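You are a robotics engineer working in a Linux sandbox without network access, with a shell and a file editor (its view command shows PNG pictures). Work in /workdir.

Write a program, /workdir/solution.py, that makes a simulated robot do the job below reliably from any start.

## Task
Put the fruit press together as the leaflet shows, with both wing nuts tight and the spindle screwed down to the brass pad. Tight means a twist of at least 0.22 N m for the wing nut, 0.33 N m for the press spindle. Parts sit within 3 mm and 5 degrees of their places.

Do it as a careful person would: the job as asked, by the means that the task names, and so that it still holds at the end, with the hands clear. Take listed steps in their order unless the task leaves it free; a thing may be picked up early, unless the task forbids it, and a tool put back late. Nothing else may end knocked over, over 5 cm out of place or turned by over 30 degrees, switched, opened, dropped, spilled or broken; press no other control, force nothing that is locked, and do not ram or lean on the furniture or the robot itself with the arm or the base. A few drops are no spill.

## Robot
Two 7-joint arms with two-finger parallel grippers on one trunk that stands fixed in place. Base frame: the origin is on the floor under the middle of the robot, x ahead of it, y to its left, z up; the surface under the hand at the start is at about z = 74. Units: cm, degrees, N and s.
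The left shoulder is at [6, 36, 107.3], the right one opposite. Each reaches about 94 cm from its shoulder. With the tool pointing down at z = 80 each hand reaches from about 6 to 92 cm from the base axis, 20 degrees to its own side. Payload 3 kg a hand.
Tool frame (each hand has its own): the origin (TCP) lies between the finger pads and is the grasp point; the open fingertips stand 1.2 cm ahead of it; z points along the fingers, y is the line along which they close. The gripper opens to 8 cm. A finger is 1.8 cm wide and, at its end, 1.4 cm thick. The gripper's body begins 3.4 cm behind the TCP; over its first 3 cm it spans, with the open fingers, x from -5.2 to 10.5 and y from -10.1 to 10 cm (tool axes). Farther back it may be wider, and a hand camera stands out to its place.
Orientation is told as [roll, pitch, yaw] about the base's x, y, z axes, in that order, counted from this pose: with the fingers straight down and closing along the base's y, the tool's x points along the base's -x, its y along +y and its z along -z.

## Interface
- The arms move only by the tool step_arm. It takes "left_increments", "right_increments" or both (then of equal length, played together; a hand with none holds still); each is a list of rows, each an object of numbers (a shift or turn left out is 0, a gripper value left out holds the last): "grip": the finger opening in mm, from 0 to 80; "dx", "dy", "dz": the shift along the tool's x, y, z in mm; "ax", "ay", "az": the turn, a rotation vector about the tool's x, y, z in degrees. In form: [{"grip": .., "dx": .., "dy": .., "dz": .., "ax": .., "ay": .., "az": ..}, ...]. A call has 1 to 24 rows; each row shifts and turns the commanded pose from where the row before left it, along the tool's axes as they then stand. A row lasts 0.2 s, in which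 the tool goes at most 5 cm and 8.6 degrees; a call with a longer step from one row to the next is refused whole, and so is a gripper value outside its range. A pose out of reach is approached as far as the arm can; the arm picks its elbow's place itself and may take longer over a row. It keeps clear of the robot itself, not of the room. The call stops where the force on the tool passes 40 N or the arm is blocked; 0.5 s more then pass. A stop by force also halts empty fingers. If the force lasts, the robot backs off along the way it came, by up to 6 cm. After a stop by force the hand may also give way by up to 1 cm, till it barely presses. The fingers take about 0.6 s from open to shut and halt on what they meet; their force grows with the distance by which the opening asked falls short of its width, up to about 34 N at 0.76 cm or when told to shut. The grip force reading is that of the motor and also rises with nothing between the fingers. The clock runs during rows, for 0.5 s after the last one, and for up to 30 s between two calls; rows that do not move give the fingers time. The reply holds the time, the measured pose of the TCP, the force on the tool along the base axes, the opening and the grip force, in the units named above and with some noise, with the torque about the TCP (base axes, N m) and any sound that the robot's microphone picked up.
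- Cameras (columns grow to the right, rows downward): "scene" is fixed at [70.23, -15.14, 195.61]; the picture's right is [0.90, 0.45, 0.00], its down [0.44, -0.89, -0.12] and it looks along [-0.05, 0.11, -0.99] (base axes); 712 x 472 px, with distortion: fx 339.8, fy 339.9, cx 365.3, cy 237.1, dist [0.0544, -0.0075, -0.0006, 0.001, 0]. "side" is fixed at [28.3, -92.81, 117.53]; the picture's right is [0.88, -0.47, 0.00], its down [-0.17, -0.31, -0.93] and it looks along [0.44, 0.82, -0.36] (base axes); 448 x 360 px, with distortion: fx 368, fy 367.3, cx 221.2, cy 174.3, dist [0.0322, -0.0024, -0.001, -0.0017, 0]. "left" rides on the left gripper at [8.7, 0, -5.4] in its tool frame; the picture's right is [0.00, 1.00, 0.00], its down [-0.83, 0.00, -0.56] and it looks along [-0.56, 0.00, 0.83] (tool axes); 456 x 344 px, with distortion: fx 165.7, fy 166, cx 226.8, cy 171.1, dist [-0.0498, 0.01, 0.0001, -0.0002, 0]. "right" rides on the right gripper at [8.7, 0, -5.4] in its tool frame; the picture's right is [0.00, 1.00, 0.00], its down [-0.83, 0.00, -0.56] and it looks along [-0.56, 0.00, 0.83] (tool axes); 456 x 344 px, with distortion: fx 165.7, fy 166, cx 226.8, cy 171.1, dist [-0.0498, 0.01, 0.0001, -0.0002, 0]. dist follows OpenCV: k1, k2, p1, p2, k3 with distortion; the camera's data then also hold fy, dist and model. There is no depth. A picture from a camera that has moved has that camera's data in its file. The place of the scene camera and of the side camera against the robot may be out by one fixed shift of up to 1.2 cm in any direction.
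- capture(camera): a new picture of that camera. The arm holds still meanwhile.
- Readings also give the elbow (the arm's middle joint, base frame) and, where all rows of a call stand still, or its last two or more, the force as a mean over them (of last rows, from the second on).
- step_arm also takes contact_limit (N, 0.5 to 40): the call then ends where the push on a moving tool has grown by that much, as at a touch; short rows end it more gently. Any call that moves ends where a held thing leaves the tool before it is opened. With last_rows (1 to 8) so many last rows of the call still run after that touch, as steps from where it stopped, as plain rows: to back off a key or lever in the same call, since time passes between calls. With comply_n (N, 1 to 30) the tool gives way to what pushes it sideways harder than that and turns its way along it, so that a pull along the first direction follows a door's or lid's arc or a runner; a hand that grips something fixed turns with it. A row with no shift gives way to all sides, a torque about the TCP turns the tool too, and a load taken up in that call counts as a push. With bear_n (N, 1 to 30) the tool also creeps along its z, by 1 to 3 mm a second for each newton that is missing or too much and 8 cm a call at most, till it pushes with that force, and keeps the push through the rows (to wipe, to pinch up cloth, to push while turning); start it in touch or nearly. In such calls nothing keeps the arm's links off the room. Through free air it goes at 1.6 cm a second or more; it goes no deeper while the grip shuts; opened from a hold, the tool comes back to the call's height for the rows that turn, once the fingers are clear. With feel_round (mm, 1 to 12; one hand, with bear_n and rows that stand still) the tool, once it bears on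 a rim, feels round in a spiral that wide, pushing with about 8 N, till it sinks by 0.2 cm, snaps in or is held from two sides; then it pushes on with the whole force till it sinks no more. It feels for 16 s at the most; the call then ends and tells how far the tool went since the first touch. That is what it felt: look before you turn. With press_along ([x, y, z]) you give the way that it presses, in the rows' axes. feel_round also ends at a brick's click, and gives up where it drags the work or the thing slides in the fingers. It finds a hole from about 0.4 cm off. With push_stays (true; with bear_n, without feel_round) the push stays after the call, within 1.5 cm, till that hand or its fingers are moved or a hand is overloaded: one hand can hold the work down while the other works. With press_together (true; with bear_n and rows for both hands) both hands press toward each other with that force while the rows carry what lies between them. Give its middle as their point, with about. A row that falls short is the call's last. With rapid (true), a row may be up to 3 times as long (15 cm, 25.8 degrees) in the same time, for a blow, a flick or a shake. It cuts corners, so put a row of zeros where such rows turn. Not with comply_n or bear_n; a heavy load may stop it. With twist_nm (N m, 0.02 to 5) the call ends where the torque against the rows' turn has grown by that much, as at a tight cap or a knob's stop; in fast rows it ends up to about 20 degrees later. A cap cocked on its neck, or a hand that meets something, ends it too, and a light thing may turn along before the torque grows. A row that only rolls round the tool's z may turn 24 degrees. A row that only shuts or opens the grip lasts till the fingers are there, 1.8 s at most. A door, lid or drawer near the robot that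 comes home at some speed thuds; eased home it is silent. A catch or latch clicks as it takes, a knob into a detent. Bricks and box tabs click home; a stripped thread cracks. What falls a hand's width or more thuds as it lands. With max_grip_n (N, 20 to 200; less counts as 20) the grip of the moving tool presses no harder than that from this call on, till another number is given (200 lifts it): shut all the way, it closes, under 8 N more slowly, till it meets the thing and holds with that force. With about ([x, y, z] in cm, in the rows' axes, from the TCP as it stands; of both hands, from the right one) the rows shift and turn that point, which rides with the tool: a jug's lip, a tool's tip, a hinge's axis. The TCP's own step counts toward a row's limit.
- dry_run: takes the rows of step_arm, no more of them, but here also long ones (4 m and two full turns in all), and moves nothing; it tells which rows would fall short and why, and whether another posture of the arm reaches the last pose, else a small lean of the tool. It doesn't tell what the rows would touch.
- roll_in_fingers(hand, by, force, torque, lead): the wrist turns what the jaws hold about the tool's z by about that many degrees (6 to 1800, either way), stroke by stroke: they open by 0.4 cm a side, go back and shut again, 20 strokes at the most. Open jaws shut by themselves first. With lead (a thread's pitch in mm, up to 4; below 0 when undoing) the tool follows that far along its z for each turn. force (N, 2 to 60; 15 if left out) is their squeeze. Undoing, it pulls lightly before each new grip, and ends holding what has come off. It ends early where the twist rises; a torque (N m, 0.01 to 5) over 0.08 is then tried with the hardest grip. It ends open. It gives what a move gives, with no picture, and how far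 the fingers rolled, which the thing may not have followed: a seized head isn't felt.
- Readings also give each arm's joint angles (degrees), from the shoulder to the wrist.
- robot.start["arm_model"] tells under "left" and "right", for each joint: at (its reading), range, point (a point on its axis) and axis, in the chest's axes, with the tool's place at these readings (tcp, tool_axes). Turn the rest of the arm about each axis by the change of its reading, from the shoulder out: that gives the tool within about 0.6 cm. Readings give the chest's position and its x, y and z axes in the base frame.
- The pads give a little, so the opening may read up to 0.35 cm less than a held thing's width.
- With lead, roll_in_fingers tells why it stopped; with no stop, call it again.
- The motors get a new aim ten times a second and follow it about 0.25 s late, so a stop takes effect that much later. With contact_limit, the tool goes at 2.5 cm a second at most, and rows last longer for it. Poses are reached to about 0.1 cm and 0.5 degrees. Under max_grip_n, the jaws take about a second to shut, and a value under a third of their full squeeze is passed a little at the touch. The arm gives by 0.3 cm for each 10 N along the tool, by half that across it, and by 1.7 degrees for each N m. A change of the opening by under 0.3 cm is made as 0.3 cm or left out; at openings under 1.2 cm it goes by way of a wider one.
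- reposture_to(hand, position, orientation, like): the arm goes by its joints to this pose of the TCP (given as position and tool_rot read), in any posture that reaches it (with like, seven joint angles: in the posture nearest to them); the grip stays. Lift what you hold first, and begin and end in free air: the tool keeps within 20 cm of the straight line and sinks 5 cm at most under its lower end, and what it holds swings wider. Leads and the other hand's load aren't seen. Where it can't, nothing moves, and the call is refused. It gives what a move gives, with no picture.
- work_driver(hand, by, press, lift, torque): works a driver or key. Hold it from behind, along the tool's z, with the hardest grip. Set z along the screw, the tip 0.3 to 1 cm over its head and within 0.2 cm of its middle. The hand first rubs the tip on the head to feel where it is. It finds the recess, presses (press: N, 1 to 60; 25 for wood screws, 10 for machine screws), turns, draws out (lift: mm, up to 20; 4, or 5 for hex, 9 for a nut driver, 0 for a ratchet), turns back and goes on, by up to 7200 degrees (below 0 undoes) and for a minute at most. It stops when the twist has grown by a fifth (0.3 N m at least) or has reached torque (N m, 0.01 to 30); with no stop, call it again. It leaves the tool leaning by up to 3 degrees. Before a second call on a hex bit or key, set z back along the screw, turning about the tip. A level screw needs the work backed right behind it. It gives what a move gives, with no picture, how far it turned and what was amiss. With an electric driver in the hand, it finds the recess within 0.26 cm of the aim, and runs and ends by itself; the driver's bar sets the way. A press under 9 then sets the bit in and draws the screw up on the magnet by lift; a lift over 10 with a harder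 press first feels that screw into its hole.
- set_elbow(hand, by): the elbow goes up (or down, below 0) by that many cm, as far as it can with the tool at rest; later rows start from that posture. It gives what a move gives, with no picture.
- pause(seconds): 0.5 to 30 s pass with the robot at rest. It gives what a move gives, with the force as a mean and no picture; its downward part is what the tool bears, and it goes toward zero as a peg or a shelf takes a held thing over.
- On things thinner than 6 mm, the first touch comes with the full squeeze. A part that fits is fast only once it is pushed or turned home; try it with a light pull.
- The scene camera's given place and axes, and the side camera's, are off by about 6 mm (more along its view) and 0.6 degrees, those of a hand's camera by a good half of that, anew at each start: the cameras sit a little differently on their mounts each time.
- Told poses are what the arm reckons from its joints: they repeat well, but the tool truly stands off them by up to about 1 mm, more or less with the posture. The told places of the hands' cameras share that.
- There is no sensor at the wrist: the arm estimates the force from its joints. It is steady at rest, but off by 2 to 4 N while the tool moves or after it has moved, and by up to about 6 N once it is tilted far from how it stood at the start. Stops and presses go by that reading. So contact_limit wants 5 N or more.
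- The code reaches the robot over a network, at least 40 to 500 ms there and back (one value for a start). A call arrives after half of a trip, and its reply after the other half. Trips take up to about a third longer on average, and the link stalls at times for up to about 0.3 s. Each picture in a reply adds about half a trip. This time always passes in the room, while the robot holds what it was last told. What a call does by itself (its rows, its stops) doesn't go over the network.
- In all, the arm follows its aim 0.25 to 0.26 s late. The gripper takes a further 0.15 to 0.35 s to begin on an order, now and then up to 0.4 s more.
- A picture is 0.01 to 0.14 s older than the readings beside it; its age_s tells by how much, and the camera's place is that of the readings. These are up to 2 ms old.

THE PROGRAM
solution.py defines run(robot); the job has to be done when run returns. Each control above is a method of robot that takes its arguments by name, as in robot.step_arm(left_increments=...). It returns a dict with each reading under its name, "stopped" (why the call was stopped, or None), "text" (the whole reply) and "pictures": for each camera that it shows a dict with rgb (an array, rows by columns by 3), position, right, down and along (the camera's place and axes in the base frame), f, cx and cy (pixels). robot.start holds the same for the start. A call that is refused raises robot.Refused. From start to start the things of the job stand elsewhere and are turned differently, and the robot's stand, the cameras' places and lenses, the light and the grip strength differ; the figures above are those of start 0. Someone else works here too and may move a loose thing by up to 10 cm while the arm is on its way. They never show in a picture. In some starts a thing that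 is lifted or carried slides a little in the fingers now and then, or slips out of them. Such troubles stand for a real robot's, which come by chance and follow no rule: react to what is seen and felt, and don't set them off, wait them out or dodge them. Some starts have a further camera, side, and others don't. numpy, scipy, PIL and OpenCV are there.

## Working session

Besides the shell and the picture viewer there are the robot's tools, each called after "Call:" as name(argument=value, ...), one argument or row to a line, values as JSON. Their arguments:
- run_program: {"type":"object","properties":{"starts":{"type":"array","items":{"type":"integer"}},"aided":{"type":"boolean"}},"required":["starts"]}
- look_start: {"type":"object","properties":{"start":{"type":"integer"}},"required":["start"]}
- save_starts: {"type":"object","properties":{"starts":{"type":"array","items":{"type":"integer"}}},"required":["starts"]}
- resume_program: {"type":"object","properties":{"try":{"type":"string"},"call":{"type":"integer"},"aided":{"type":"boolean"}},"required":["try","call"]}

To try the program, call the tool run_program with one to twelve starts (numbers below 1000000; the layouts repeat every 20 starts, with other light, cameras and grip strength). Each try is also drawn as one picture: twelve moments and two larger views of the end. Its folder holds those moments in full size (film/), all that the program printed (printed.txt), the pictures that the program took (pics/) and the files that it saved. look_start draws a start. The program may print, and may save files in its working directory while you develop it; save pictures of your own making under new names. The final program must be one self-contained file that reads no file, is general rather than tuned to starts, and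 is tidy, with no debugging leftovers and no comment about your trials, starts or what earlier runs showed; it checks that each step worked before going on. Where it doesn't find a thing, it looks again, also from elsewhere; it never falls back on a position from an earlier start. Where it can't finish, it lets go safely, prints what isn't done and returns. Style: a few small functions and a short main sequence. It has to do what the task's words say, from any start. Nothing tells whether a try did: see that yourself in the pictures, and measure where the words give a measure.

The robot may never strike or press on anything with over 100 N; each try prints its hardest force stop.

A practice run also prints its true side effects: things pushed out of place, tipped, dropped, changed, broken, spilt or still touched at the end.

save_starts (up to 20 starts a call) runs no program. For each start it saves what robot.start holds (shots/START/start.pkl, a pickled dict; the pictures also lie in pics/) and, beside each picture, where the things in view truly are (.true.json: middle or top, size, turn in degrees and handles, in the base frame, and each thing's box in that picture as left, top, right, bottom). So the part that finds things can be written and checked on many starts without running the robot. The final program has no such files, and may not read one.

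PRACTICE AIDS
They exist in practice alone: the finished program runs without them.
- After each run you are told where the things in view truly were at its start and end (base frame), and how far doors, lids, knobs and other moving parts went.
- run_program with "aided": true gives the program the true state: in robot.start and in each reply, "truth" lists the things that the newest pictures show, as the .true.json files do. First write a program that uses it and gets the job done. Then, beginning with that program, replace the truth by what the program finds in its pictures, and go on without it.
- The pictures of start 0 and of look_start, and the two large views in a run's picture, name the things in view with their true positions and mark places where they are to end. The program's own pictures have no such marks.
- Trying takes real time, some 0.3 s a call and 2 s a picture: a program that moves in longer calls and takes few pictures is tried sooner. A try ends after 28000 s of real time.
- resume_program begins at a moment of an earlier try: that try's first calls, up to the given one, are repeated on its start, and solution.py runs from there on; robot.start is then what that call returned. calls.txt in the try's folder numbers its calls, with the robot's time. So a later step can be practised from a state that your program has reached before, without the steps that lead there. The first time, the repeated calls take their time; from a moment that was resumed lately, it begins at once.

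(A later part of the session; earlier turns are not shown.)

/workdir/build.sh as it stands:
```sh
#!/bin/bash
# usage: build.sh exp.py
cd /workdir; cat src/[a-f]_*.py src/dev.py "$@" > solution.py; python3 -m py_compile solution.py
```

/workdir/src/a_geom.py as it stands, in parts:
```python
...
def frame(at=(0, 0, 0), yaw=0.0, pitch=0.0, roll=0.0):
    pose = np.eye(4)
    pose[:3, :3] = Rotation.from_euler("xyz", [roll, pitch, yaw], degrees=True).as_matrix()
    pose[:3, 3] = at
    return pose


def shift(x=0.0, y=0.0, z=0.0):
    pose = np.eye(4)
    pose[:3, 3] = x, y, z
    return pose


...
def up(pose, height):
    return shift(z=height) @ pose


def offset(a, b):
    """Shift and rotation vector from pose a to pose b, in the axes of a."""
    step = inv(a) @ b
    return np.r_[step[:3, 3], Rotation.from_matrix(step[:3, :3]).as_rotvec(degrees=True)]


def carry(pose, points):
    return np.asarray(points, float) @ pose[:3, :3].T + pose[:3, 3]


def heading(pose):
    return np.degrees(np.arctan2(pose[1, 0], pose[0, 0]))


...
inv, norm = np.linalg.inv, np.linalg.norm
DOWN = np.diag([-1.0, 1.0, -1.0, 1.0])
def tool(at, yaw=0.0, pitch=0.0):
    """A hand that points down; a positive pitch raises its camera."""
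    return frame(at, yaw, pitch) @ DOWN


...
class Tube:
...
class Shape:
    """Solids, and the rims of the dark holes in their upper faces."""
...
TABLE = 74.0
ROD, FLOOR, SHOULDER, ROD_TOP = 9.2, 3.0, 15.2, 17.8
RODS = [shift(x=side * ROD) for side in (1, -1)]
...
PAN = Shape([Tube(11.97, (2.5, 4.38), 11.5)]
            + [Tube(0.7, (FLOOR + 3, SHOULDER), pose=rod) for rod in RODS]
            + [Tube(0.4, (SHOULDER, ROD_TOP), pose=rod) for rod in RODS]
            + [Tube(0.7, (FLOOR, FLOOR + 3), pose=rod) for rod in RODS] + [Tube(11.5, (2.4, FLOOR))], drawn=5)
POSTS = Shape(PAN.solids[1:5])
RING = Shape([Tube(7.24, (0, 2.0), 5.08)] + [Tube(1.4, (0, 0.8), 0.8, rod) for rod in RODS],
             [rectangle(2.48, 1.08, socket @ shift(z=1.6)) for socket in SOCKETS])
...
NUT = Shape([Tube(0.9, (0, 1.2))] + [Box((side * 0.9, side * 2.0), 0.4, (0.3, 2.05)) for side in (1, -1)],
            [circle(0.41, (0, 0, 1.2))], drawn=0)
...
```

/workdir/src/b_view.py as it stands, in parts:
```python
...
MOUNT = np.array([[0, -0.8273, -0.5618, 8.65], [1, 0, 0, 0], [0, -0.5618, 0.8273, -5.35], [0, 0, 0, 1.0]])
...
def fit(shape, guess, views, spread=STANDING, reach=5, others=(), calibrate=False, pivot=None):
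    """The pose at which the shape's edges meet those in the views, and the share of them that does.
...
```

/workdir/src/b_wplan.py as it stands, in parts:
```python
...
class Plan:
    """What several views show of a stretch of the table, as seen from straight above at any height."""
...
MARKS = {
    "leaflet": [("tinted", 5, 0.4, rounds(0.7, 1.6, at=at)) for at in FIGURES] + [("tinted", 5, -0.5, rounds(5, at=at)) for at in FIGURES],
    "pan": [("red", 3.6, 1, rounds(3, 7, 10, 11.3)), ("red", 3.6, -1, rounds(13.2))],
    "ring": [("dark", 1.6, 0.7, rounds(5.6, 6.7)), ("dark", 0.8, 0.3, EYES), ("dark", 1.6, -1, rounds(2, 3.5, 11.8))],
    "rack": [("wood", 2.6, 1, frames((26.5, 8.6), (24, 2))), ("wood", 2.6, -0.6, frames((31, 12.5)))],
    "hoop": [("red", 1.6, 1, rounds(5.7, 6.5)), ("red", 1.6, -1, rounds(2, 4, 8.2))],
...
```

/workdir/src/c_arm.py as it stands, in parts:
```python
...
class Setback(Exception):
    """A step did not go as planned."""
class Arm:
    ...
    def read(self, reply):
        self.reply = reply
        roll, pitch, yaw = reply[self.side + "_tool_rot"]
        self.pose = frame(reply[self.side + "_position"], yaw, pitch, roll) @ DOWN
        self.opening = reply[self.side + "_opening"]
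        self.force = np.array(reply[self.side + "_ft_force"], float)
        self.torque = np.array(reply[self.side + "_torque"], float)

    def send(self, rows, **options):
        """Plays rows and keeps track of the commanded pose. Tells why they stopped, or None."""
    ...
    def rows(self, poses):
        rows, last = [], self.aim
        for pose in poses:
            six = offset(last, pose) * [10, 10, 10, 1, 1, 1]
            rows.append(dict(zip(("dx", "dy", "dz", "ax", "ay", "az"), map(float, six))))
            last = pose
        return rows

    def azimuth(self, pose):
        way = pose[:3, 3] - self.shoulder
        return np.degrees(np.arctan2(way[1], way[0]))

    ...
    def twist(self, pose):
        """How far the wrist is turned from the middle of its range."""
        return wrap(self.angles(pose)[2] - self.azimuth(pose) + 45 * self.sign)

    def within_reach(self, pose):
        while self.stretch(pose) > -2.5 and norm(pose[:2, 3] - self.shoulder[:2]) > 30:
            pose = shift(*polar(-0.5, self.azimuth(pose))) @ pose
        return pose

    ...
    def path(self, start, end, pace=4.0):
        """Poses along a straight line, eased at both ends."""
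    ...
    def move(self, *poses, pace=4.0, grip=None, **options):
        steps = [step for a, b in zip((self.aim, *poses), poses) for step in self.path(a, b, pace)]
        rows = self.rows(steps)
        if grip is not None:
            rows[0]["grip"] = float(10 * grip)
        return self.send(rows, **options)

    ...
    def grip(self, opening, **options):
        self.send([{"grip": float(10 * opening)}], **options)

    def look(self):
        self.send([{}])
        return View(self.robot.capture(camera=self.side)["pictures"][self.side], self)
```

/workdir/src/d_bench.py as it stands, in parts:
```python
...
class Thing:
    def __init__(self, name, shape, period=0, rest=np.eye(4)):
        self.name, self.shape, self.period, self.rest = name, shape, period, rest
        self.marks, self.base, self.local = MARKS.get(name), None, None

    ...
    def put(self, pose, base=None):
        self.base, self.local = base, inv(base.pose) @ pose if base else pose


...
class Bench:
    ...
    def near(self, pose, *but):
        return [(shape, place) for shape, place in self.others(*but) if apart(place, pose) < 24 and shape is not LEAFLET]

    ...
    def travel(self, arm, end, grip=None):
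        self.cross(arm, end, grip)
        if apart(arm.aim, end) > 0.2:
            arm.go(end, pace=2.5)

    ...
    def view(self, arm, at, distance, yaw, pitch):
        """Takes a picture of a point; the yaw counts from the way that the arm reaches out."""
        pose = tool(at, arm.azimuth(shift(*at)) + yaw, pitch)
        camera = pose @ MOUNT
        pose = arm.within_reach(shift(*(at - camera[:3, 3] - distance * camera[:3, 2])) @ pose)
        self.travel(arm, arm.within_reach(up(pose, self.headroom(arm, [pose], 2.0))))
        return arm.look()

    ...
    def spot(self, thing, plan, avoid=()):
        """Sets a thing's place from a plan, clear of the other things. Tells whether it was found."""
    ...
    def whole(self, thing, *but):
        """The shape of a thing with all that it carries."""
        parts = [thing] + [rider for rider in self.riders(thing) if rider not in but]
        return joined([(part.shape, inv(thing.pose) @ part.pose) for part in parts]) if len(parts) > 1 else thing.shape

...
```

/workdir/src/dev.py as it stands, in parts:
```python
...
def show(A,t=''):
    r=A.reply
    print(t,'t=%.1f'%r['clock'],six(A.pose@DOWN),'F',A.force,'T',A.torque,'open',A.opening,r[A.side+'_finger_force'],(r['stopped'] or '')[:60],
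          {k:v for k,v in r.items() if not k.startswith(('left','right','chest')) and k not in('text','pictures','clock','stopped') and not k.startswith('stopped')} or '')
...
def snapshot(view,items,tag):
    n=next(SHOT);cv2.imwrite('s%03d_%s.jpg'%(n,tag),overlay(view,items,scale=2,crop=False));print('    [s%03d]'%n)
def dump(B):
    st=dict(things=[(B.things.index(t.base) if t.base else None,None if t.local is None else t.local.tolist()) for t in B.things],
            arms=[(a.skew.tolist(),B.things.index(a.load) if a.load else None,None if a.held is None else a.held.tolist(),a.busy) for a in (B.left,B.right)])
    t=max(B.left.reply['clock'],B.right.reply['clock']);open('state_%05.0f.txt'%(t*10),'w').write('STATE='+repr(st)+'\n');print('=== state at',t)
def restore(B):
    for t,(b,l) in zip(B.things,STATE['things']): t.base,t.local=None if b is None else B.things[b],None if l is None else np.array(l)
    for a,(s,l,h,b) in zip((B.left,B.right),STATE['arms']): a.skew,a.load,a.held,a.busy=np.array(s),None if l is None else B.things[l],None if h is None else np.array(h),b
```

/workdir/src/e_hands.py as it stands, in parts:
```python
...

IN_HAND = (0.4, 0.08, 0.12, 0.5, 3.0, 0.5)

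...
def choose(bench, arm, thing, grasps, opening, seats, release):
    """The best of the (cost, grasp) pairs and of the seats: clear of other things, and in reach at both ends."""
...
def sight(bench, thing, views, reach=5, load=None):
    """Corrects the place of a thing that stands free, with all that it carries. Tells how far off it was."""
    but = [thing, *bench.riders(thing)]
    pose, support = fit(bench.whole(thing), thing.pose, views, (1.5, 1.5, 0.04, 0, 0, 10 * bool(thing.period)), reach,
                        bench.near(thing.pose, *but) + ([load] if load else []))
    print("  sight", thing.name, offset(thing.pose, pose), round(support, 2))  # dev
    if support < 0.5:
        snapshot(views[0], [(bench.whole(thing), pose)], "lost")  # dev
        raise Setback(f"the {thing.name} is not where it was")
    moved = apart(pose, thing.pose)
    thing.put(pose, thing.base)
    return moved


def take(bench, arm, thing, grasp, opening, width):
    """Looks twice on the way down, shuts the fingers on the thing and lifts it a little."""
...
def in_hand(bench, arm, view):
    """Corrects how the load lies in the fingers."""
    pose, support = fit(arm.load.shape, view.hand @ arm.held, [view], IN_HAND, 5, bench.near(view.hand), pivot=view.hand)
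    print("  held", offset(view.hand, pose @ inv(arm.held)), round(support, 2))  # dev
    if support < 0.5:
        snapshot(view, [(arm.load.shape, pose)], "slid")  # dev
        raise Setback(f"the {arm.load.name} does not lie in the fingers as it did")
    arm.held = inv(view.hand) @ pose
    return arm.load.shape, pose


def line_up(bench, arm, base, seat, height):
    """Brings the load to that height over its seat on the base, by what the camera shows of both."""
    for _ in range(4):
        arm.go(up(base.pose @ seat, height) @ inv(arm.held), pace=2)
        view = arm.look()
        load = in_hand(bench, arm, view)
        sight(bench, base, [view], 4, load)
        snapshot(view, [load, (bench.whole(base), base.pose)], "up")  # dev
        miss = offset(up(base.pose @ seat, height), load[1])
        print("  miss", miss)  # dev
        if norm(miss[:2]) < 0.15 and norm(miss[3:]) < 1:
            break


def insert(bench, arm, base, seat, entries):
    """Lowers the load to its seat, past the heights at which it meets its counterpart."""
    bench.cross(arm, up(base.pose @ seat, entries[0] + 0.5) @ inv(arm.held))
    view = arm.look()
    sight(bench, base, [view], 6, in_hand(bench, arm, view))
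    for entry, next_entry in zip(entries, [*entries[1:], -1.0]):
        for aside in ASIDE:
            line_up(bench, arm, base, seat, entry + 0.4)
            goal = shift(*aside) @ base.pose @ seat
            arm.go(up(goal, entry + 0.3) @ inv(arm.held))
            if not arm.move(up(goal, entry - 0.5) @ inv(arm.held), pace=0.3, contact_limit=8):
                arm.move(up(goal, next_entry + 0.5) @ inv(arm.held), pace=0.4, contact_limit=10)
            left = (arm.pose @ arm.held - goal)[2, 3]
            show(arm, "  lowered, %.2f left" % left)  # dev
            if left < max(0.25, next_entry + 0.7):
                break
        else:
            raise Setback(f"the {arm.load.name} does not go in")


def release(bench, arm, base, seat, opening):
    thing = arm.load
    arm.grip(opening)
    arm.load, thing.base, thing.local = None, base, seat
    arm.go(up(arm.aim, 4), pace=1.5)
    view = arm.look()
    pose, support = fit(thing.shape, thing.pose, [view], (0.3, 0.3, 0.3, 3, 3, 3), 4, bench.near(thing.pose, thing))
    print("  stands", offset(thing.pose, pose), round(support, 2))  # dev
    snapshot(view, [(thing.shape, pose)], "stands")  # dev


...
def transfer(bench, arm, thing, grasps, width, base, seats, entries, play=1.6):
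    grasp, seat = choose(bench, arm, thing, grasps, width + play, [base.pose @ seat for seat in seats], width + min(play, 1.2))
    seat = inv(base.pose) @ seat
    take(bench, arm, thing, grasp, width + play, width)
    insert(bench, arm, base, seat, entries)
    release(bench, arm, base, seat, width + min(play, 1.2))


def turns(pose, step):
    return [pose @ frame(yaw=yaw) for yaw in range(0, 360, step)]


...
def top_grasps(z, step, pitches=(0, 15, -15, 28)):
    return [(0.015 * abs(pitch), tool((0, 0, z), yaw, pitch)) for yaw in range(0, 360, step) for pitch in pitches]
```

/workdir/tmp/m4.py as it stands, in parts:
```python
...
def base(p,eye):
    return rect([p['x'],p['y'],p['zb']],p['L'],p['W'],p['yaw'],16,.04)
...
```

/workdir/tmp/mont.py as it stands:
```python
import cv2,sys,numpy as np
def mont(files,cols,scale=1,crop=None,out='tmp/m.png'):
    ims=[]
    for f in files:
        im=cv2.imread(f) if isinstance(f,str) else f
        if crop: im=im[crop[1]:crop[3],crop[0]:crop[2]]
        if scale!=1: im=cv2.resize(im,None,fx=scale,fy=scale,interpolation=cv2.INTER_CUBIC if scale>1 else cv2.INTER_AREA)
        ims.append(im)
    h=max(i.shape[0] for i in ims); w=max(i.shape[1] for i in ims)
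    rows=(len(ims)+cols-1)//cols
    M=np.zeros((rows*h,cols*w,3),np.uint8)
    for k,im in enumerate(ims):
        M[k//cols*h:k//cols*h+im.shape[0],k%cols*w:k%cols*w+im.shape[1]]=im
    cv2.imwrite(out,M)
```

View /workdir/tmp/a.png

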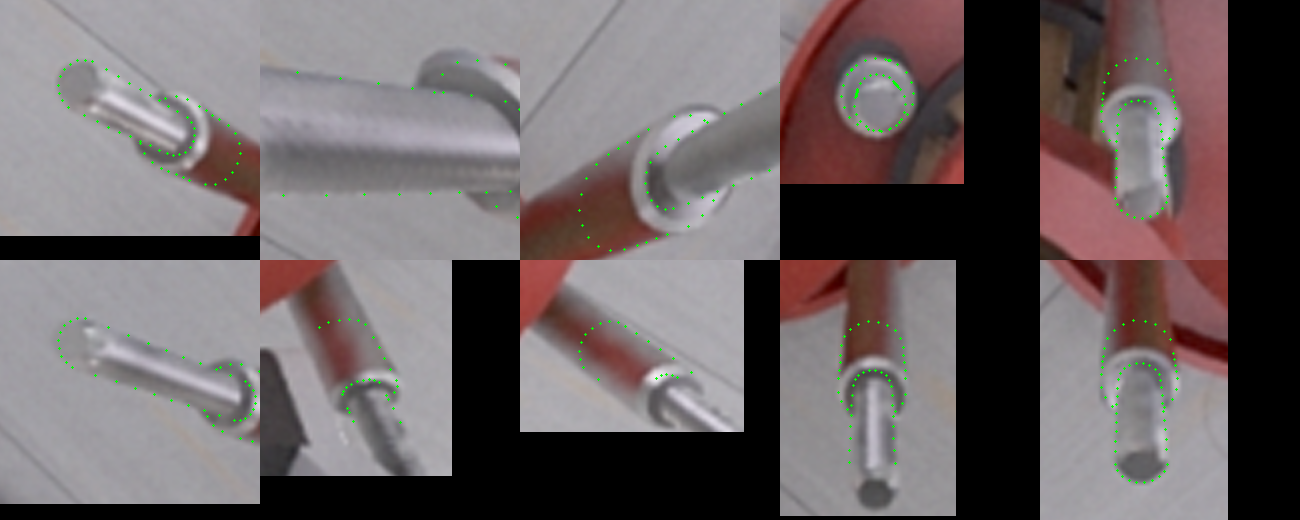

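```bash
cd /workdir && python3 - <<'E'
s=open('src/e_hands.py').read()
s=s.replace('IN_HAND = (0.4, 0.08, 0.12, 0.5, 3.0, 0.5)','FIRM, SLID = (0.1, 0.05, 0.04, 0.2, 0.25, 0.3), (0.6, 0.08, 0.6, 0.5, 8, 0.5)')
a=s.index('    pose, support = fit(arm.load.shape');b=s.index('    if support < 0.5:\n        snapshot(view, [(arm.load')
s=s[:a]+'''    firm, slid = (fit(arm.load.shape, view.hand @ arm.held, [view], spread, reach, bench.near(view.hand), pivot=view.hand)
                  for spread, reach in ((FIRM, 3), (SLID, 9)))
    pose, support = slid if slid[1] > firm[1] + 0.08 else firm
    print("  held", offset(view.hand, firm[0] @ inv(arm.held)), round(firm[1], 2), offset(view.hand, slid[0] @ inv(arm.held)), round(slid[1], 2))  # dev
'''+s[b:]
s=s.replace('''    pose, support = fit(bench.whole(thing), thing.pose, views,''','''    guess = up(thing.pose, thing.height - thing.pose[2, 3])
    pose, support = fit(bench.whole(thing), guess, views,''')
s=s.replace('''    arm.load, thing.base, thing.local = None, base, seat
''','''    arm.load, thing.base, thing.local, thing.height = None, base, seat, base.height + seat[2, 3]
''')
s=s.replace('def line_up(bench, arm, base, seat, height):','def line_up(bench, arm, base, seat, height, watch):').replace('        sight(bench, base, [view], 4, load)','        if watch:\n            sight(bench, base, [view], 4, load)')
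s=s.replace('def insert(bench, arm, base, seat, entries):','def insert(bench, arm, base, seat, entries, watch=True):').replace('''    sight(bench, base, [view], 6, in_hand(bench, arm, view))''','''    load = in_hand(bench, arm, view)
    if watch:
        sight(bench, base, [view], 6, load)''').replace('line_up(bench, arm, base, seat, entry + 0.4)','line_up(bench, arm, base, seat, entry + 0.4, watch)')
s+='''

def sight_rods(bench, arm, hand):
    """Corrects the pan's place by a look straight down each rod, with the hand turned as given."""
    views = []
    for rod in RODS:
        eye = carry(bench.pan.pose @ rod, (0, 0, ROD_TOP + 8.5))
        bench.travel(arm, arm.within_reach(shift(*(eye - (hand @ MOUNT)[:3, 3])) @ hand))
        views.append(arm.look())
    guess = up(bench.pan.pose, TABLE - bench.pan.pose[2, 3])
    pose, support = fit(TIPS, guess, views, reach=6)
    print("  rods", offset(bench.pan.pose, pose), round(support, 2))  # dev
    for v in views: snapshot(v, [(TIPS, pose)], "rod")  # dev
    if support < 0.4:
        raise Setback("the rods are not where they were")
    bench.pan.put(pose)
'''
open('src/e_hands.py','w').write(s)
s=open('src/a_geom.py').read()
s=s.replace('POSTS = Shape(PAN.solids[1:5])','POSTS = Shape(PAN.solids[1:5])\nTIPS = Shape([Tube(radius, (z - 0.01, z), pose=rod) for rod in RODS for radius, z in ((0.7, SHOULDER),)] + PAN.solids[3:5], drawn=2)')
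s=s.replace('3.0, 15.2, 17.8','3.0, 15.1, 17.7')
open('src/a_geom.py','w').write(s)
s=open('src/d_bench.py').read()
s=s.replace("self.marks, self.base, self.local = MARKS.get(name), None, None","self.marks, self.base, self.local, self.height = MARKS.get(name), None, None, TABLE + rest[2, 3]")
open('src/d_bench.py','w').write(s)
s=open('src/dev.py').read()
s=s.replace("None if l is None else np.array(l)\n","None if l is None else np.array(l)\n    for t in B.things:\n        if t.base:\n            r=t\n            while r.base: r=r.base\n            t.height=round(TABLE+t.pose[2,3]-r.pose[2,3],1)\n")
open('src/dev.py','w').write(s)
E
cat > tmp/m8.py <<'E'
def run(robot):
    B=Bench(robot);L,R=B.left,B.right;restore(B)
    transfer(B,R,B.pad,top_grasps(2.2,15,(0,)),2.35,B.ram,turns(shift(z=10.0),15),[0.8],1.6)
    R.send([{}]);dump(B)
    grasp,seat=choose(B,R,B.bar,top_grasps(1.5,180,(0,)),5.2,turns(B.pan.pose@shift(z=SHOULDER),180),4.4)
    local=inv(B.pan.pose)@seat
    sight_rods(B,R,seat@grasp)
    take(B,R,B.bar,grasp,5.2,3.2)
    insert(B,R,B.pan,local,[ROD_TOP-SHOULDER],watch=False)
    release(B,R,B.pan,local,4.4)
    R.send([{}]);dump(B)
E
./build.sh runs/012_start16/state_06169.txt tmp/m8.py
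```

```text
(no output)
```

Call:
resume_program(
  try="runs/012_start16",
  call=501,
)

```text
start 16: the program ran to its end; ended at 695 s after 70 calls; force stops 0; side effects: none; picture: runs/013_start16/film.png
truly, at the start (base frame, cm): press pan middle [54.5, 3.4, 82.9], turned -93.0 degrees; socket ring middle [60.3, 31.1, 75.0], turned -111.0 degrees; oak stave middle [33.5, 47.3, 79.6], turned -95.0 degrees; oak stave middle [33.1, 42.7, 79.6], turned -95.0 degrees; oak stave middle [32.7, 38.2, 79.6], turned -95.0 degrees; oak stave middle [32.2, 33.6, 79.6], turned -95.0 degrees; oak stave middle [31.8, 29.0, 79.6], turned -95.0 degrees; oak stave middle [31.4, 24.4, 79.6], turned -95.0 degrees; oak stave middle [39.5, 46.8, 79.6], turned -95.0 degrees; oak stave middle [39.1, 42.2, 79.6], turned -95.0 degrees; oak stave middle [38.6, 37.6, 79.6], turned -95.0 degrees; oak stave middle [38.2, 33.0, 79.6], turned -95.0 degrees; oak stave middle [37.8, 28.5, 79.6], turned -95.0 degrees; oak stave middle [37.4, 23.9, 79.6], turned -95.0 degrees; top hoop middle [60.9, -18.1, 74.7], turned -177.0 degrees; beech ram middle [56.1, -42.7, 79.4], turned 171.0 degrees
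truly, at the end (base frame, cm): press pan middle [54.5, 3.4, 82.9], turned -93.0 degrees; socket ring middle [55.6, 3.4, 78.0], turned -93.0 degrees; oak stave middle [57.5, 9.2, 82.4], turned -18.0 degrees; oak stave middle [61.5, 4.7, 82.4], turned -78.0 degrees; oak stave middle [59.7, -1.0, 82.4], turned -139.0 degrees; oak stave middle [53.8, -2.3, 82.4], turned 163.0 degrees; oak stave middle [49.8, 2.2, 82.4], turned -78.0 degrees; oak stave middle [51.5, 7.9, 82.4], turned -138.0 degrees; oak stave middle [60.1, 7.5, 82.4], turned -48.0 degrees; oak stave middle [61.3, 1.6, 82.4], turned -108.0 degrees; oak stave middle [56.9, -2.4, 82.4], turned 12.0 degrees; oak stave middle [51.2, -0.6, 82.4], turned -47.0 degrees; oak stave middle [49.9, 5.3, 82.4], turned -108.0 degrees; oak stave middle [54.3, 9.3, 82.4], turned -168.0 degrees; top hoop middle [55.7, 3.5, 86.9], turned -151.0 degrees; beech ram middle [55.6, 3.6, 82.4], turned 168.0 degrees
d [-0.06 -0.09 -0.    0.    0.    0.  ] 0.97
  sight pad [-0.05 -0.01 -0.01  0.    0.    0.  ] 0.71
  shut t=631.0 [ 42.17 -38.84  76.16  -0.1    0.    45.1 ] F [-1.  -0.9 -1.3] T [ 0.09 -0.15  0.  ] open 2.27 26.0  
  held [-0.03  0.02 -0.01 -0.01 -0.01 -0.  ] 0.72 [-0.24  0.03  0.05 -0.05  2.1  -0.  ] 0.89
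  sight ram [-0.07  0.13 -0.07  0.    0.   -0.  ] 0.9
  held [-0.04 -0.01  0.01  0.01  0.02  0.  ] 1.0 [ 0.59 -0.02 -0.31  0.03 -0.39  0.  ] 1.0
  sight ram [ 0.01  0.15 -0.01  0.    0.   -0.  ] 0.63
    [s000]
  miss [-0.06 -0.13 -0.03 -0.05  0.25 -0.24]
  lowered, 0.29 left t=644.2 [55.54  3.38 89.24 -0.   -1.9  72.1 ] F [0.1 0.9 0.5] T [0.   0.   0.06] open 2.27 26.5 stopped in row 3 (right hand): the force on the tool changed 
  held [ 0.    0.    0.01 -0.    0.02 -0.  ] 0.83 [ 0.6  -0.06 -0.2   0.05 -2.28  0.01] 0.83
  sight ram [ 0.01 -0.05  0.01  0.    0.   -0.  ] 0.68
    [s001]
  miss [-0.08  0.04 -0.04  0.21 -0.15  0.26]
  lowered, 0.25 left t=649.6 [55.48  3.36 89.22 -0.5  -2.4  72.6 ] F [0.1 0.2 0.4] T [-0.06  0.01 -0.08] open 2.27 26.3 stopped in row 4 (right hand): the force on the tool changed 
  held [-0.05  0.01  0.01 -0.    0.02 -0.  ] 1.0 [ 0.78 -0.02 -0.35  0.   -2.27  0.  ] 1.0
  sight ram [-0.01  0.03 -0.    0.    0.   -0.  ] 0.69
    [s002]
  miss [ 0.02  0.01 -0.05 -0.08  0.29 -0.24]
  lowered, 0.25 left t=654.8 [55.63  3.31 89.22 -0.1  -2.2  72.5 ] F [2.  1.9 0.1] T [-0.16  0.07 -0.11] open 2.27 25.6 stopped in row 4 (right hand): the force on the tool changed 
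  stands [ 0.14 -0.09  0.07  0.22  0.72 -0.  ] 0.76
    [s003]
=== state at 658.8
choose bar 0.04 [ 45.18 -23.69  75.46   0.     0.   103.18] [55.59  3.34 90.72  0.    0.   87.66]
  rods [ 0.07  0.01 -0.1   0.    0.   -0.28] 0.67
    [s004]
    [s005]
  sight bar [ 0.01 -0.01  0.    0.    0.    0.05] 0.97
  sight bar [-0.    0.02  0.02  0.    0.    0.03] 0.9
  shut t=678.2 [ 45.08 -23.66  75.45  -0.2   -0.1  103.2 ] F [-1.2 -0.3  0.6] T [-0.16 -0.03  0.  ] open 3.2 26.1  
  held [-0.02  0.04 -0.03  0.01 -0.2   0.07] 0.74 [ 0.01  0.04 -0.07  0.04 -0.48  0.07] 0.83
  held [ 0.01  0.03 -0.02  0.01 -0.   -0.02] 0.82 [ 0.02  0.04 -0.02  0.05 -0.06 -0.05] 0.81
    [s006]
  miss [-0.03  0.07 -0.01  0.15  0.11  0.03]
  lowered, 0.23 left t=691.0 [55.66  3.41 90.74  0.    0.2  87.5 ] F [ 1.1 -0.3 -2.3] T [ 0.    0.22 -0.07] open 3.2 26.5 stopped in row 8 (right hand): the force on the tool changed 
  stands [ 0.09  0.05  0.14 -0.09  0.11 -0.02] 0.96
    [s007]
=== state at 695.4
```

```bash
cd /workdir && tail -1 runs/013_start16/calls.txt; python3 -c "
import sys,glob; sys.path.insert(0,'tmp')
from mont import mont
import cv2
f=sorted(glob.glob('runs/013_start16/s0*.jpg'))
I=[cv2.imread(x) for x in f]
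def c(k,x0,y0,w): return cv2.resize(I[k][y0:y0+w,x0:x0+w],(330,330),interpolation=cv2.INTER_CUBIC)
mont([c(0,345,380,220),c(2,345,380,220),c(3,345,300,220),c(4,370,30,165),c(5,370,30,165),c(6,180,0,560),c(6,370,30,165),c(7,180,0,560)],4,out='tmp/a.png')"
```

```text
571 695.4 s step_arm
```

View /workdir/tmp/a.png

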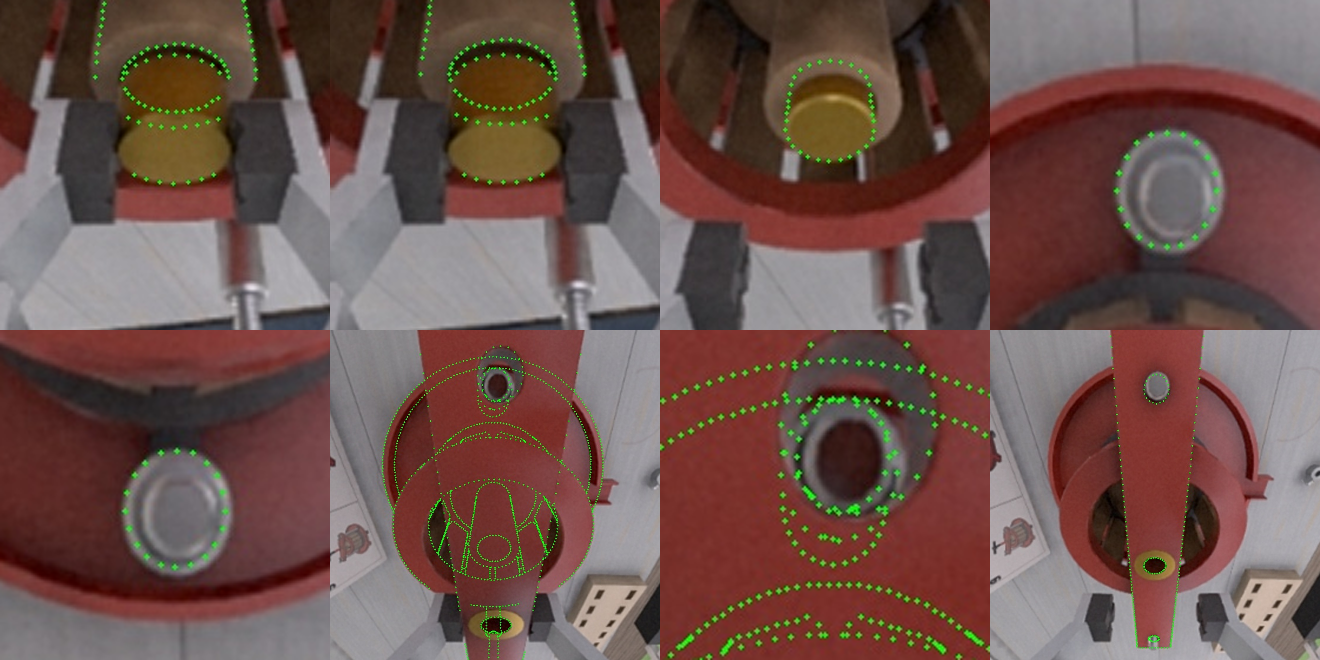

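```bash
cd /workdir && sed -i 's/3.0, 15.1, 17.7/3.0, 15.2, 17.8/; s/^TIPS = .*/TIPS = Shape([Tube(0.76, (SHOULDER - 0.11, SHOULDER - 0.1), pose=rod) for rod in RODS] + PAN.solids[3:5], drawn=2)/' src/a_geom.py
cat > tmp/m9.py <<'E'
def stroke(arm,angle,lead,**o):
    n=int(np.ceil(abs(angle)/20))
    return arm.send([dict(az=angle/n,dz=lead*angle/360/n)]*n,**o)
def run(robot):
    B=Bench(robot);L,R=B.left,B.right;restore(B)
    nut=B.nuts[0]
    v=B.view(R,carry(nut.pose,(0,0,1.2)),13,0,30);B.spot(nut,Plan([v],nut.pose[:3,3],12));sight(B,nut,[v],4);snapshot(v,[(NUT,nut.pose)],'nut')
    rod=B.pan.pose@RODS[0]
    y0=R.azimuth(rod)+45+145
    seat=frame(carry(rod,(0,0,ROD_TOP)),y0)
    grasp=min((tool((0,0,1.5),y) for y in(0,180)),key=lambda g:abs(R.twist(nut.pose@g)))
    take(B,R,nut,grasp,3.6,1.8)
    v=R.look();snapshot(v,[(NUT,R.pose@R.held)],'held');print(offset(R.pose@R.held,fit(NUT,R.pose@R.held,[v],(.3,.1,.02,0,0,0),4)[0]),R.held[:3,3])
    hand=tool(carry(rod,(0,0,ROD_TOP+1.5)),y0);hand=hand@shift(-R.held[0,3],-R.held[1,3],0)
    B.travel(R,up(hand,.5));v=R.look();snapshot(v,[(NUT,R.pose@R.held),(POSTS,B.pan.pose)],'hover')
    R.move(up(hand,-.6),pace=.2,contact_limit=6);show(R,'touch');print('nut bottom',(R.pose@R.held)[2,3]-TABLE)
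    R.send([{}]);dump(B)
    for k in range(3):
        stroke(R,96,0,bear_n=6,twist_nm=.3);show(R,'turn')
    print(R.reply['text'])
    R.send([{},{},{}]);show(R,'still')
    R.send([dict(dz=-2.5),{},{},{}]);show(R,'pull')
    v=R.look();snapshot(v,[],'turned')
    R.send([dict(dz=2.5)])
    for k in range(12):
        R.grip(5);stroke(R,-180,0);R.grip(0);show(R,'regrip')
        s=stroke(R,180,0,bear_n=4,twist_nm=.15);show(R,'turn')
        if s: print(R.reply['text']);break
    v=R.look();snapshot(v,[],'end')
    R.send([{}]);dump(B)
E
./build.sh runs/013_start16/state_06954.txt tmp/m9.py
```

```text
(no output)
```

Call:
resume_program(
  try="runs/013_start16",
  call=571,
)

```text
start 16: the program ran to its end; ended at 763 s after 46 calls; force stops 0; side effects: press beam is still touched; picture: runs/014_start16/film.png
truly, at the start (base frame, cm): press pan middle [54.5, 3.4, 82.9], turned -93.0 degrees; socket ring middle [60.3, 31.1, 75.0], turned -111.0 degrees; oak stave middle [33.5, 47.3, 79.6], turned -95.0 degrees; oak stave middle [33.1, 42.7, 79.6], turned -95.0 degrees; oak stave middle [32.7, 38.2, 79.6], turned -95.0 degrees; oak stave middle [32.2, 33.6, 79.6], turned -95.0 degrees; oak stave middle [31.8, 29.0, 79.6], turned -95.0 degrees; oak stave middle [31.4, 24.4, 79.6], turned -95.0 degrees; oak stave middle [39.5, 46.8, 79.6], turned -95.0 degrees; oak stave middle [39.1, 42.2, 79.6], turned -95.0 degrees; oak stave middle [38.6, 37.6, 79.6], turned -95.0 degrees; oak stave middle [38.2, 33.0, 79.6], turned -95.0 degrees; oak stave middle [37.8, 28.5, 79.6], turned -95.0 degrees; oak stave middle [37.4, 23.9, 79.6], turned -95.0 degrees; top hoop middle [60.9, -18.1, 74.7], turned -177.0 degrees; beech ram middle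 [56.1, -42.7, 79.4], turned 171.0 degrees
truly, at the end (base frame, cm): press pan middle [54.5, 3.4, 82.9], turned -93.0 degrees; socket ring middle [55.6, 3.4, 78.0], turned -93.0 degrees; oak stave middle [57.5, 9.2, 82.4], turned -18.0 degrees; oak stave middle [61.4, 4.7, 82.4], turned -78.0 degrees; oak stave middle [59.6, -1.0, 82.4], turned -139.0 degrees; oak stave middle [53.8, -2.3, 82.4], turned 162.0 degrees; oak stave middle [49.8, 2.2, 82.4], turned -78.0 degrees; oak stave middle [51.5, 7.9, 82.4], turned -138.0 degrees; oak stave middle [60.1, 7.5, 82.4], turned -48.0 degrees; oak stave middle [61.3, 1.6, 82.4], turned -108.0 degrees; oak stave middle [56.8, -2.4, 82.4], turned 12.0 degrees; oak stave middle [51.2, -0.6, 82.4], turned -48.0 degrees; oak stave middle [49.9, 5.2, 82.4], turned -108.0 degrees; oak stave middle [54.3, 9.3, 82.4], turned -168.0 degrees; top hoop middle [55.7, 3.5, 86.9], turned -152.0 degrees; beech ram middle [55.6, 3.5, 82.4], turned 168.0 degrees
[1.7, -1.9, 0.6]
left_torque: [0.05, 0.09, -0.08]
left_opening: 2.24
left_finger_force: 0.0
left_joint angles: [-83.3, -77.6, 51.6, 157.4, 49.9, 92.0, -66.0]
left_elbow: [9.0, 5.72, 119.1]
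right_position: [55.23, -5.94, 93.11]
right_tool_rot: [0.2, -0.1, -66.6]
right_ft_force: [-1.2, -1.0, 5.2]
right_torque: [-0.18, 0.16, 0.02]
right_opening: 1.71
right_finger_force: 25.7
right_joint angles: [30.3, 15.2, 1.2, 120.8, -0.7, 43.9, 98.5]
right_elbow: [19.92, -27.69, 135.59]
right joints allow a turn about the tool's z of: [20.0, -340.0]
chest position: [-0.0, 0.01, 107.3]
chest axes: [[1.0, 0.0, 0.0001], [0.0, 1.0, 0.0], [-0.0001, 0.0, 1.0]]
still t=732.6 [ 55.23  -5.94  93.11   0.2   -0.1  -66.6 ] F [-1.  -0.7  4.8] T [-0.18  0.15  0.01] open 1.71 25.6  
pull t=733.9 [ 55.23  -5.94  93.11   0.2   -0.1  -66.8 ] F [0.7 0.1 1.4] T [-0.18  0.16  0.02] open 1.71 25.9  
    [s003]
regrip t=741.3 [ 55.17  -5.92  92.72  -0.1    0.   113.6 ] F [ 3.7  0.6 -0.7] T [ 0.09  0.16 -0.01] open 1.73 25.7  
turn t=745.1 [ 55.17  -5.87  92.64  -0.1    0.   -66.8 ] F [0.8 0.3 4.9] T [ 0.09 -0.02  0.12] open 1.73 26.2  
regrip t=750.8 [ 55.18  -5.94  92.41  -0.1   -0.1  113.7 ] F [-0.5  2.  -2.1] T [-0.23 -0.16 -0.02] open 1.73 25.7  
turn t=754.5 [ 55.17  -5.84  92.33   0.1   -0.1  -66.5 ] F [-2.6  0.6  4.9] T [-0.01 -0.27  0.04] open 1.73 26.2  
regrip t=760.1 [ 55.36  -6.46  92.01   0.4    0.5  112.3 ] F [ 3.  -8.9  0.3] T [-0.33  0.08 -0.59] open 4.0 25.6  
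turn t=761.3 [55.09 -5.9  91.82 -0.1   0.1  82.1 ] F [-2.8  1.2 -0.6] T [0.05 0.06 0.29] open 3.3 26.0 stopped in row 3 (right hand): the torque grew by the amount 
clock: 761.3
left_position: [34.0, 45.97, 105.07]
left_tool_rot: [0.0, 0.0, -0.2]
left_ft_force: [1.3, -1.1, 1.0]
left_torque: [0.06, 0.03, 0.01]
left_opening: 2.24
left_finger_force: 0.0
left_joint angles: [-83.3, -77.5, 51.5, 157.4, 49.9, 91.9, -65.9]
left_elbow: [8.9, 5.69, 119.2]
right_position: [55.09, -5.9, 91.82]
right_tool_rot: [-0.1, 0.1, 82.1]
right_ft_force: [-2.8, 1.2, -0.6]
right_torque: [0.05, 0.06, 0.29]
right_opening: 3.3
right_finger_force: 26.0
right_joint angles: [11.9, 17.3, 20.0, 121.2, -8.8, 42.8, -44.6]
right_elbow: [21.89, -29.8, 135.2]
right joints allow a turn about the tool's z of: [170.0, -190.0]
chest position: [0.01, 0.01, 107.3]
chest axes: [[1.0, 0.0, 0.0], [0.0, 1.0, 0.0], [0.0, 0.0, 1.0]]
stopped in row 3 (right hand): the torque grew by the amount asked; the commanded pose is now the measured one
    [s004]
=== state at 762.9
```

```bash
cd /workdir && head -16 runs/014_start16/printed.txt | cut -c1-170; grep -B1 -A1 capture runs/014_start16/calls.txt | tail -22 | tr '\n' ';'; ls runs/014_start16/state*; python3 -c "
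import sys,glob; sys.path.insert(0,'tmp')
from mont import mont
import cv2
f=sorted(glob.glob('runs/014_start16/s0*.jpg'))
I=[cv2.imread(x) for x in f]
def c(k,x0,y0,w): return cv2.resize(I[k][y0:y0+w,x0:x0+w],(270,270),interpolation=cv2.INTER_CUBIC)
mont([c(0,375,265,160),c(1,345,380,220),c(2,345,380,220),c(3,345,380,220),c(4,345,380,220)],5,out='tmp/a.png')"
```

```text
spot nut [ 34.67 -19.    74.     0.     0.   125.  ] 0.91
  sight nut [-0.08  0.33  0.    0.    0.   -0.  ] 1.0
    [s000]
  sight nut [-0.08  0.01 -0.    0.    0.   -0.  ] 1.0
  sight nut [ 0.06  0.03  0.    0.    0.   -0.  ] 1.0
  shut t=713.4 [ 34.42 -19.26  75.6    0.     0.2  125.  ] F [1.1 2.3 0. ] T [-0.17  0.11 -0.02] open 1.71 26.0  
    [s001]
[ 0.07  0.03  0.    0.   -0.    0.  ] [0.02 0.   1.59]
    [s002]
touch t=723.7 [  55.16   -5.92   93.24    0.      0.1  -138.6 ] F [ 2.1 -1.5  0.6] T [ 0.05  0.24 -0.1 ] open 1.71 25.9 stopped in row 5 (right hand): the force on the to
nut bottom 17.645043315733233
=== state at 724.4
turn t=727.1 [ 55.17  -5.8   93.2   -0.2    0.1  125.5 ] F [-1.6  0.1  6.5] T [0.02 0.12 0.01] open 1.71 25.6  
turn t=728.8 [55.26 -5.83 93.17  0.   -0.3  29.2 ] F [2.  2.1 5. ] T [-0.16  0.12 -0.14] open 1.71 26.0  
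turn t=731.4 [ 55.23  -5.94  93.11   0.2   -0.1  -66.6 ] F [-1.2 -1.   5.2] T [-0.18  0.16  0.02] open 1.71 25.7  
clock: 731.4
578 707.7 s step_arm;579 707.7 s capture;580 709.1 s step_arm;581 709.9 s step_arm;582 709.9 s capture;583 711.0 s step_arm;--;587 715.5 s step_arm;588 715.6 s capture;589 720.5 s step_arm;--;591 722.0 s step_arm;592 722.0 s capture;593 723.7 s step_arm;--;600 734.7 s step_arm;601 734.8 s capture;602 735.5 s step_arm;--;615 762.0 s step_arm;616 762.1 s capture;617 762.9 s step_arm;runs/014_start16/state_07244.txt
runs/014_start16/state_07629.txt
```

View /workdir/tmp/a.png

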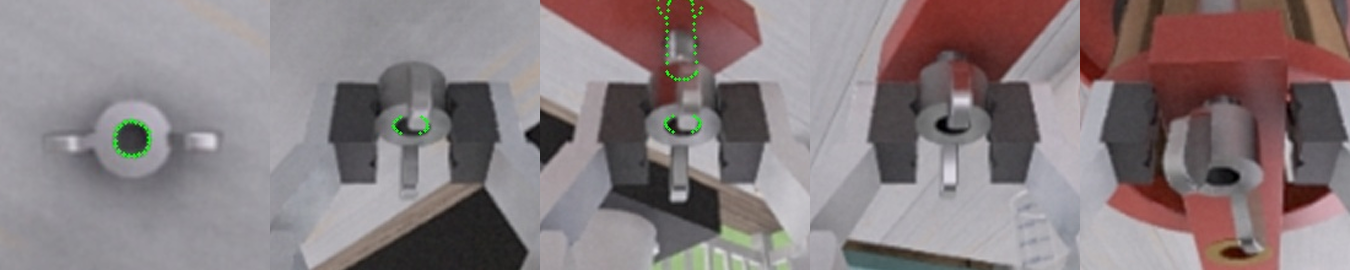

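```bash
cd /workdir && cat > tmp/m10.py <<'E'
def twirl(arm,start,angle,pitch,step=22.5,**o):
    n=int(np.ceil(abs(angle)/step))
    poses=[start@frame((0,0,pitch*angle/360*k/n),angle*k/n) for k in range(1,n+1)]
    return arm.send(arm.rows(poses),**o)
def run(robot):
    B=Bench(robot);L,R=B.left,B.right;restore(B)
    rod=B.pan.pose@RODS[0]
    start=tool(np.r_[rod[:2,3],R.pose[2,3]],heading(R.pose@DOWN))
    R.move(up(start,-.18));show(R,'press')
    twirl(R,R.aim,280,.125,15);show(R,'turn')
    z=R.pose[2,3];R.move(up(R.aim,.55));show(R,'pull');R.move(up(R.aim,z-R.aim[2,3]));show(R,'back')
    end=R.aim.copy()
    for k in range(20):
        start=end@frame(yaw=-180)
        R.grip(5.2);twirl(R,end,-180,0);R.grip(0);t0=R.torque[2];o=R.opening
        s=twirl(R,start,180,.125,twist_nm=.2);show(R,'%d open %.2f t0 %.2f'%(k,o,t0))
        end=up(end,-.0625)
        if s: break
    R.send([{},{}]);show(R,'rest');dump(B)
    for k in range(10):
        R.send([dict(az=2.5),{},{}]);show(R,'tight')
        if abs(R.torque[2])>.75: break
    R.grip(4);show(R,'open');R.send([dict(dz=-20)]*2)
    v=R.look();snapshot(v,[],'end')
    R.send([{}]);dump(B)
E
./build.sh runs/014_start16/state_07244.txt tmp/m10.py
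```

```text
(no output)
```

Call:
resume_program(
  try="runs/014_start16",
  call=594,
)

```text
start 16: the program ran to its end; ended at 754 s after 24 calls; force stops 0; side effects: none; picture: runs/015_start16/film.png
truly, at the start (base frame, cm): press pan middle [54.5, 3.4, 82.9], turned -93.0 degrees; socket ring middle [60.3, 31.1, 75.0], turned -111.0 degrees; oak stave middle [33.5, 47.3, 79.6], turned -95.0 degrees; oak stave middle [33.1, 42.7, 79.6], turned -95.0 degrees; oak stave middle [32.7, 38.2, 79.6], turned -95.0 degrees; oak stave middle [32.2, 33.6, 79.6], turned -95.0 degrees; oak stave middle [31.8, 29.0, 79.6], turned -95.0 degrees; oak stave middle [31.4, 24.4, 79.6], turned -95.0 degrees; oak stave middle [39.5, 46.8, 79.6], turned -95.0 degrees; oak stave middle [39.1, 42.2, 79.6], turned -95.0 degrees; oak stave middle [38.6, 37.6, 79.6], turned -95.0 degrees; oak stave middle [38.2, 33.0, 79.6], turned -95.0 degrees; oak stave middle [37.8, 28.5, 79.6], turned -95.0 degrees; oak stave middle [37.4, 23.9, 79.6], turned -95.0 degrees; top hoop middle [60.9, -18.1, 74.7], turned -177.0 degrees; beech ram middle [56.1, -42.7, 79.4], turned 171.0 degrees
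truly, at the end (base frame, cm): press pan middle [54.5, 3.4, 82.9], turned -93.0 degrees; socket ring middle [55.6, 3.4, 78.0], turned -93.0 degrees; oak stave middle [57.5, 9.2, 82.4], turned -18.0 degrees; oak stave middle [61.5, 4.7, 82.4], turned -78.0 degrees; oak stave middle [59.6, -1.0, 82.4], turned -139.0 degrees; oak stave middle [53.8, -2.3, 82.4], turned 163.0 degrees; oak stave middle [49.8, 2.2, 82.4], turned -78.0 degrees; oak stave middle [51.5, 7.9, 82.4], turned -138.0 degrees; oak stave middle [61.3, 1.6, 82.4], turned -108.0 degrees; oak stave middle [56.9, -2.4, 82.4], turned 12.0 degrees; oak stave middle [51.2, -0.6, 82.4], turned -47.0 degrees; oak stave middle [49.9, 5.3, 82.4], turned -108.0 degrees; oak stave middle [54.3, 9.3, 82.4], turned -168.0 degrees; top hoop middle [55.7, 3.5, 86.9], turned -151.0 degrees; beech ram middle [55.6, 3.6, 82.4], turned 168.0 degrees; brass thrust pad middle [55.7, 3.6, 87.9], turned 36.0 degrees
press t=725.2 [  55.17   -5.91   93.25    0.1     0.1  -138.6 ] F [ 0.4 -2.6  5.9] T [ 0.02  0.25 -0.09] open 1.71 26.4  
turn t=729.5 [ 55.25  -5.89  93.14   0.2    0.   -58.4 ] F [0.5 3.  3.2] T [-0.31 -0.02  0.13] open 1.71 26.1  
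pull t=730.3 [ 55.24  -5.89  93.14   0.2    0.   -58.4 ] F [ 4.7  5.8 -8.8] T [-0.25 -0.11  0.15] open 1.71 25.9  
back t=731.1 [ 55.25  -5.89  93.14   0.2    0.   -58.4 ] F [ 2.1  4.  -0.4] T [-0.28 -0.03  0.15] open 1.71 26.4  
0 open 1.71 t0 -0.13 t=737.8 [55.18 -5.91 93.03  0.2  -0.1  66.4 ] F [ 2.   0.8 -1. ] T [ 0.01  0.24 -0.04] open 1.71 26.4 stopped in row 3 (right hand): the torque grew by the amount 
rest t=738.7 [55.18 -5.91 93.03  0.2  -0.1  66.4 ] F [ 2.  -0.4 -0.8] T [ 0.02  0.25 -0.05] open 1.71 26.4  
=== state at 738.7
tight t=739.9 [55.18 -5.91 93.03  0.2  -0.1  63.8 ] F [ 2.   0.2 -0.3] T [0.03 0.12 0.03] open 1.71 26.3  
tight t=741.0 [55.18 -5.91 93.03  0.2  -0.1  61.3 ] F [ 1.9 -0.3 -0.9] T [-0.03  0.26  0.05] open 1.71 26.2  
tight t=742.2 [55.15 -5.9  93.03  0.2  -0.1  59.  ] F [ 1.5  0.3 -0.1] T [-0.05  0.18 -0.09] open 1.71 26.3  
tight t=743.3 [55.15 -5.89 93.03  0.2  -0.1  56.6 ] F [ 0.5 -0.3  0. ] T [-0.07  0.12 -0.02] open 1.71 25.8  
tight t=744.5 [55.15 -5.89 93.03  0.1  -0.1  54.2 ] F [ 0.5 -0.3 -0.7] T [0.2  0.11 0.06] open 1.71 25.8  
tight t=745.6 [55.15 -5.89 93.03  0.1  -0.1  51.3 ] F [ 0.  -2.  -0.3] T [0.15 0.04 0.06] open 1.71 26.3  
tight t=746.8 [55.14 -5.89 93.03  0.1  -0.1  49.2 ] F [-0.1 -1.4 -0.6] T [-0.05 -0.06  0.  ] open 1.71 26.0  
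tight t=747.9 [55.14 -5.89 93.03  0.1  -0.1  46.4 ] F [-0.3 -1.  -1.1] T [ 0.14  0.05 -0.03] open 1.71 26.1  
tight t=749.1 [55.14 -5.89 93.03  0.1  -0.1  44.2 ] F [-0.1 -0.8 -1.1] T [0.26 0.03 0.04] open 1.71 25.9  
tight t=750.2 [55.14 -5.88 93.03  0.1  -0.1  41.4 ] F [-1.1  0.  -1.1] T [ 0.01 -0.04 -0.09] open 1.71 26.3  
open t=751.4 [55.14 -5.89 93.03  0.1  -0.1  41.4 ] F [-0.8 -0.2 -1.1] T [ 0.01 -0.04 -0.1 ] open 4.02 0.0  
    [s000]
=== state at 754.0
```

```bash
cd /workdir && cut -c1-150 runs/015_start16/printed.txt | head -12; tail -1 runs/015_start16/calls.txt
```

```text
press t=725.2 [  55.17   -5.91   93.25    0.1     0.1  -138.6 ] F [ 0.4 -2.6  5.9] T [ 0.02  0.25 -0.09] open 1.71 26.4  
turn t=729.5 [ 55.25  -5.89  93.14   0.2    0.   -58.4 ] F [0.5 3.  3.2] T [-0.31 -0.02  0.13] open 1.71 26.1  
pull t=730.3 [ 55.24  -5.89  93.14   0.2    0.   -58.4 ] F [ 4.7  5.8 -8.8] T [-0.25 -0.11  0.15] open 1.71 25.9  
back t=731.1 [ 55.25  -5.89  93.14   0.2    0.   -58.4 ] F [ 2.1  4.  -0.4] T [-0.28 -0.03  0.15] open 1.71 26.4  
0 open 1.71 t0 -0.13 t=737.8 [55.18 -5.91 93.03  0.2  -0.1  66.4 ] F [ 2.   0.8 -1. ] T [ 0.01  0.24 -0.04] open 1.71 26.4 stopped in row 3 (right han
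rest t=738.7 [55.18 -5.91 93.03  0.2  -0.1  66.4 ] F [ 2.  -0.4 -0.8] T [ 0.02  0.25 -0.05] open 1.71 26.4  
=== state at 738.7
tight t=739.9 [55.18 -5.91 93.03  0.2  -0.1  63.8 ] F [ 2.   0.2 -0.3] T [0.03 0.12 0.03] open 1.71 26.3  
tight t=741.0 [55.18 -5.91 93.03  0.2  -0.1  61.3 ] F [ 1.9 -0.3 -0.9] T [-0.03  0.26  0.05] open 1.71 26.2  
tight t=742.2 [55.15 -5.9  93.03  0.2  -0.1  59.  ] F [ 1.5  0.3 -0.1] T [-0.05  0.18 -0.09] open 1.71 26.3  
tight t=743.3 [55.15 -5.89 93.03  0.2  -0.1  56.6 ] F [ 0.5 -0.3  0. ] T [-0.07  0.12 -0.02] open 1.71 25.8  
tight t=744.5 [55.15 -5.89 93.03  0.1  -0.1  54.2 ] F [ 0.5 -0.3 -0.7] T [0.2  0.11 0.06] open 1.71 25.8  
618 754.0 s step_arm
```

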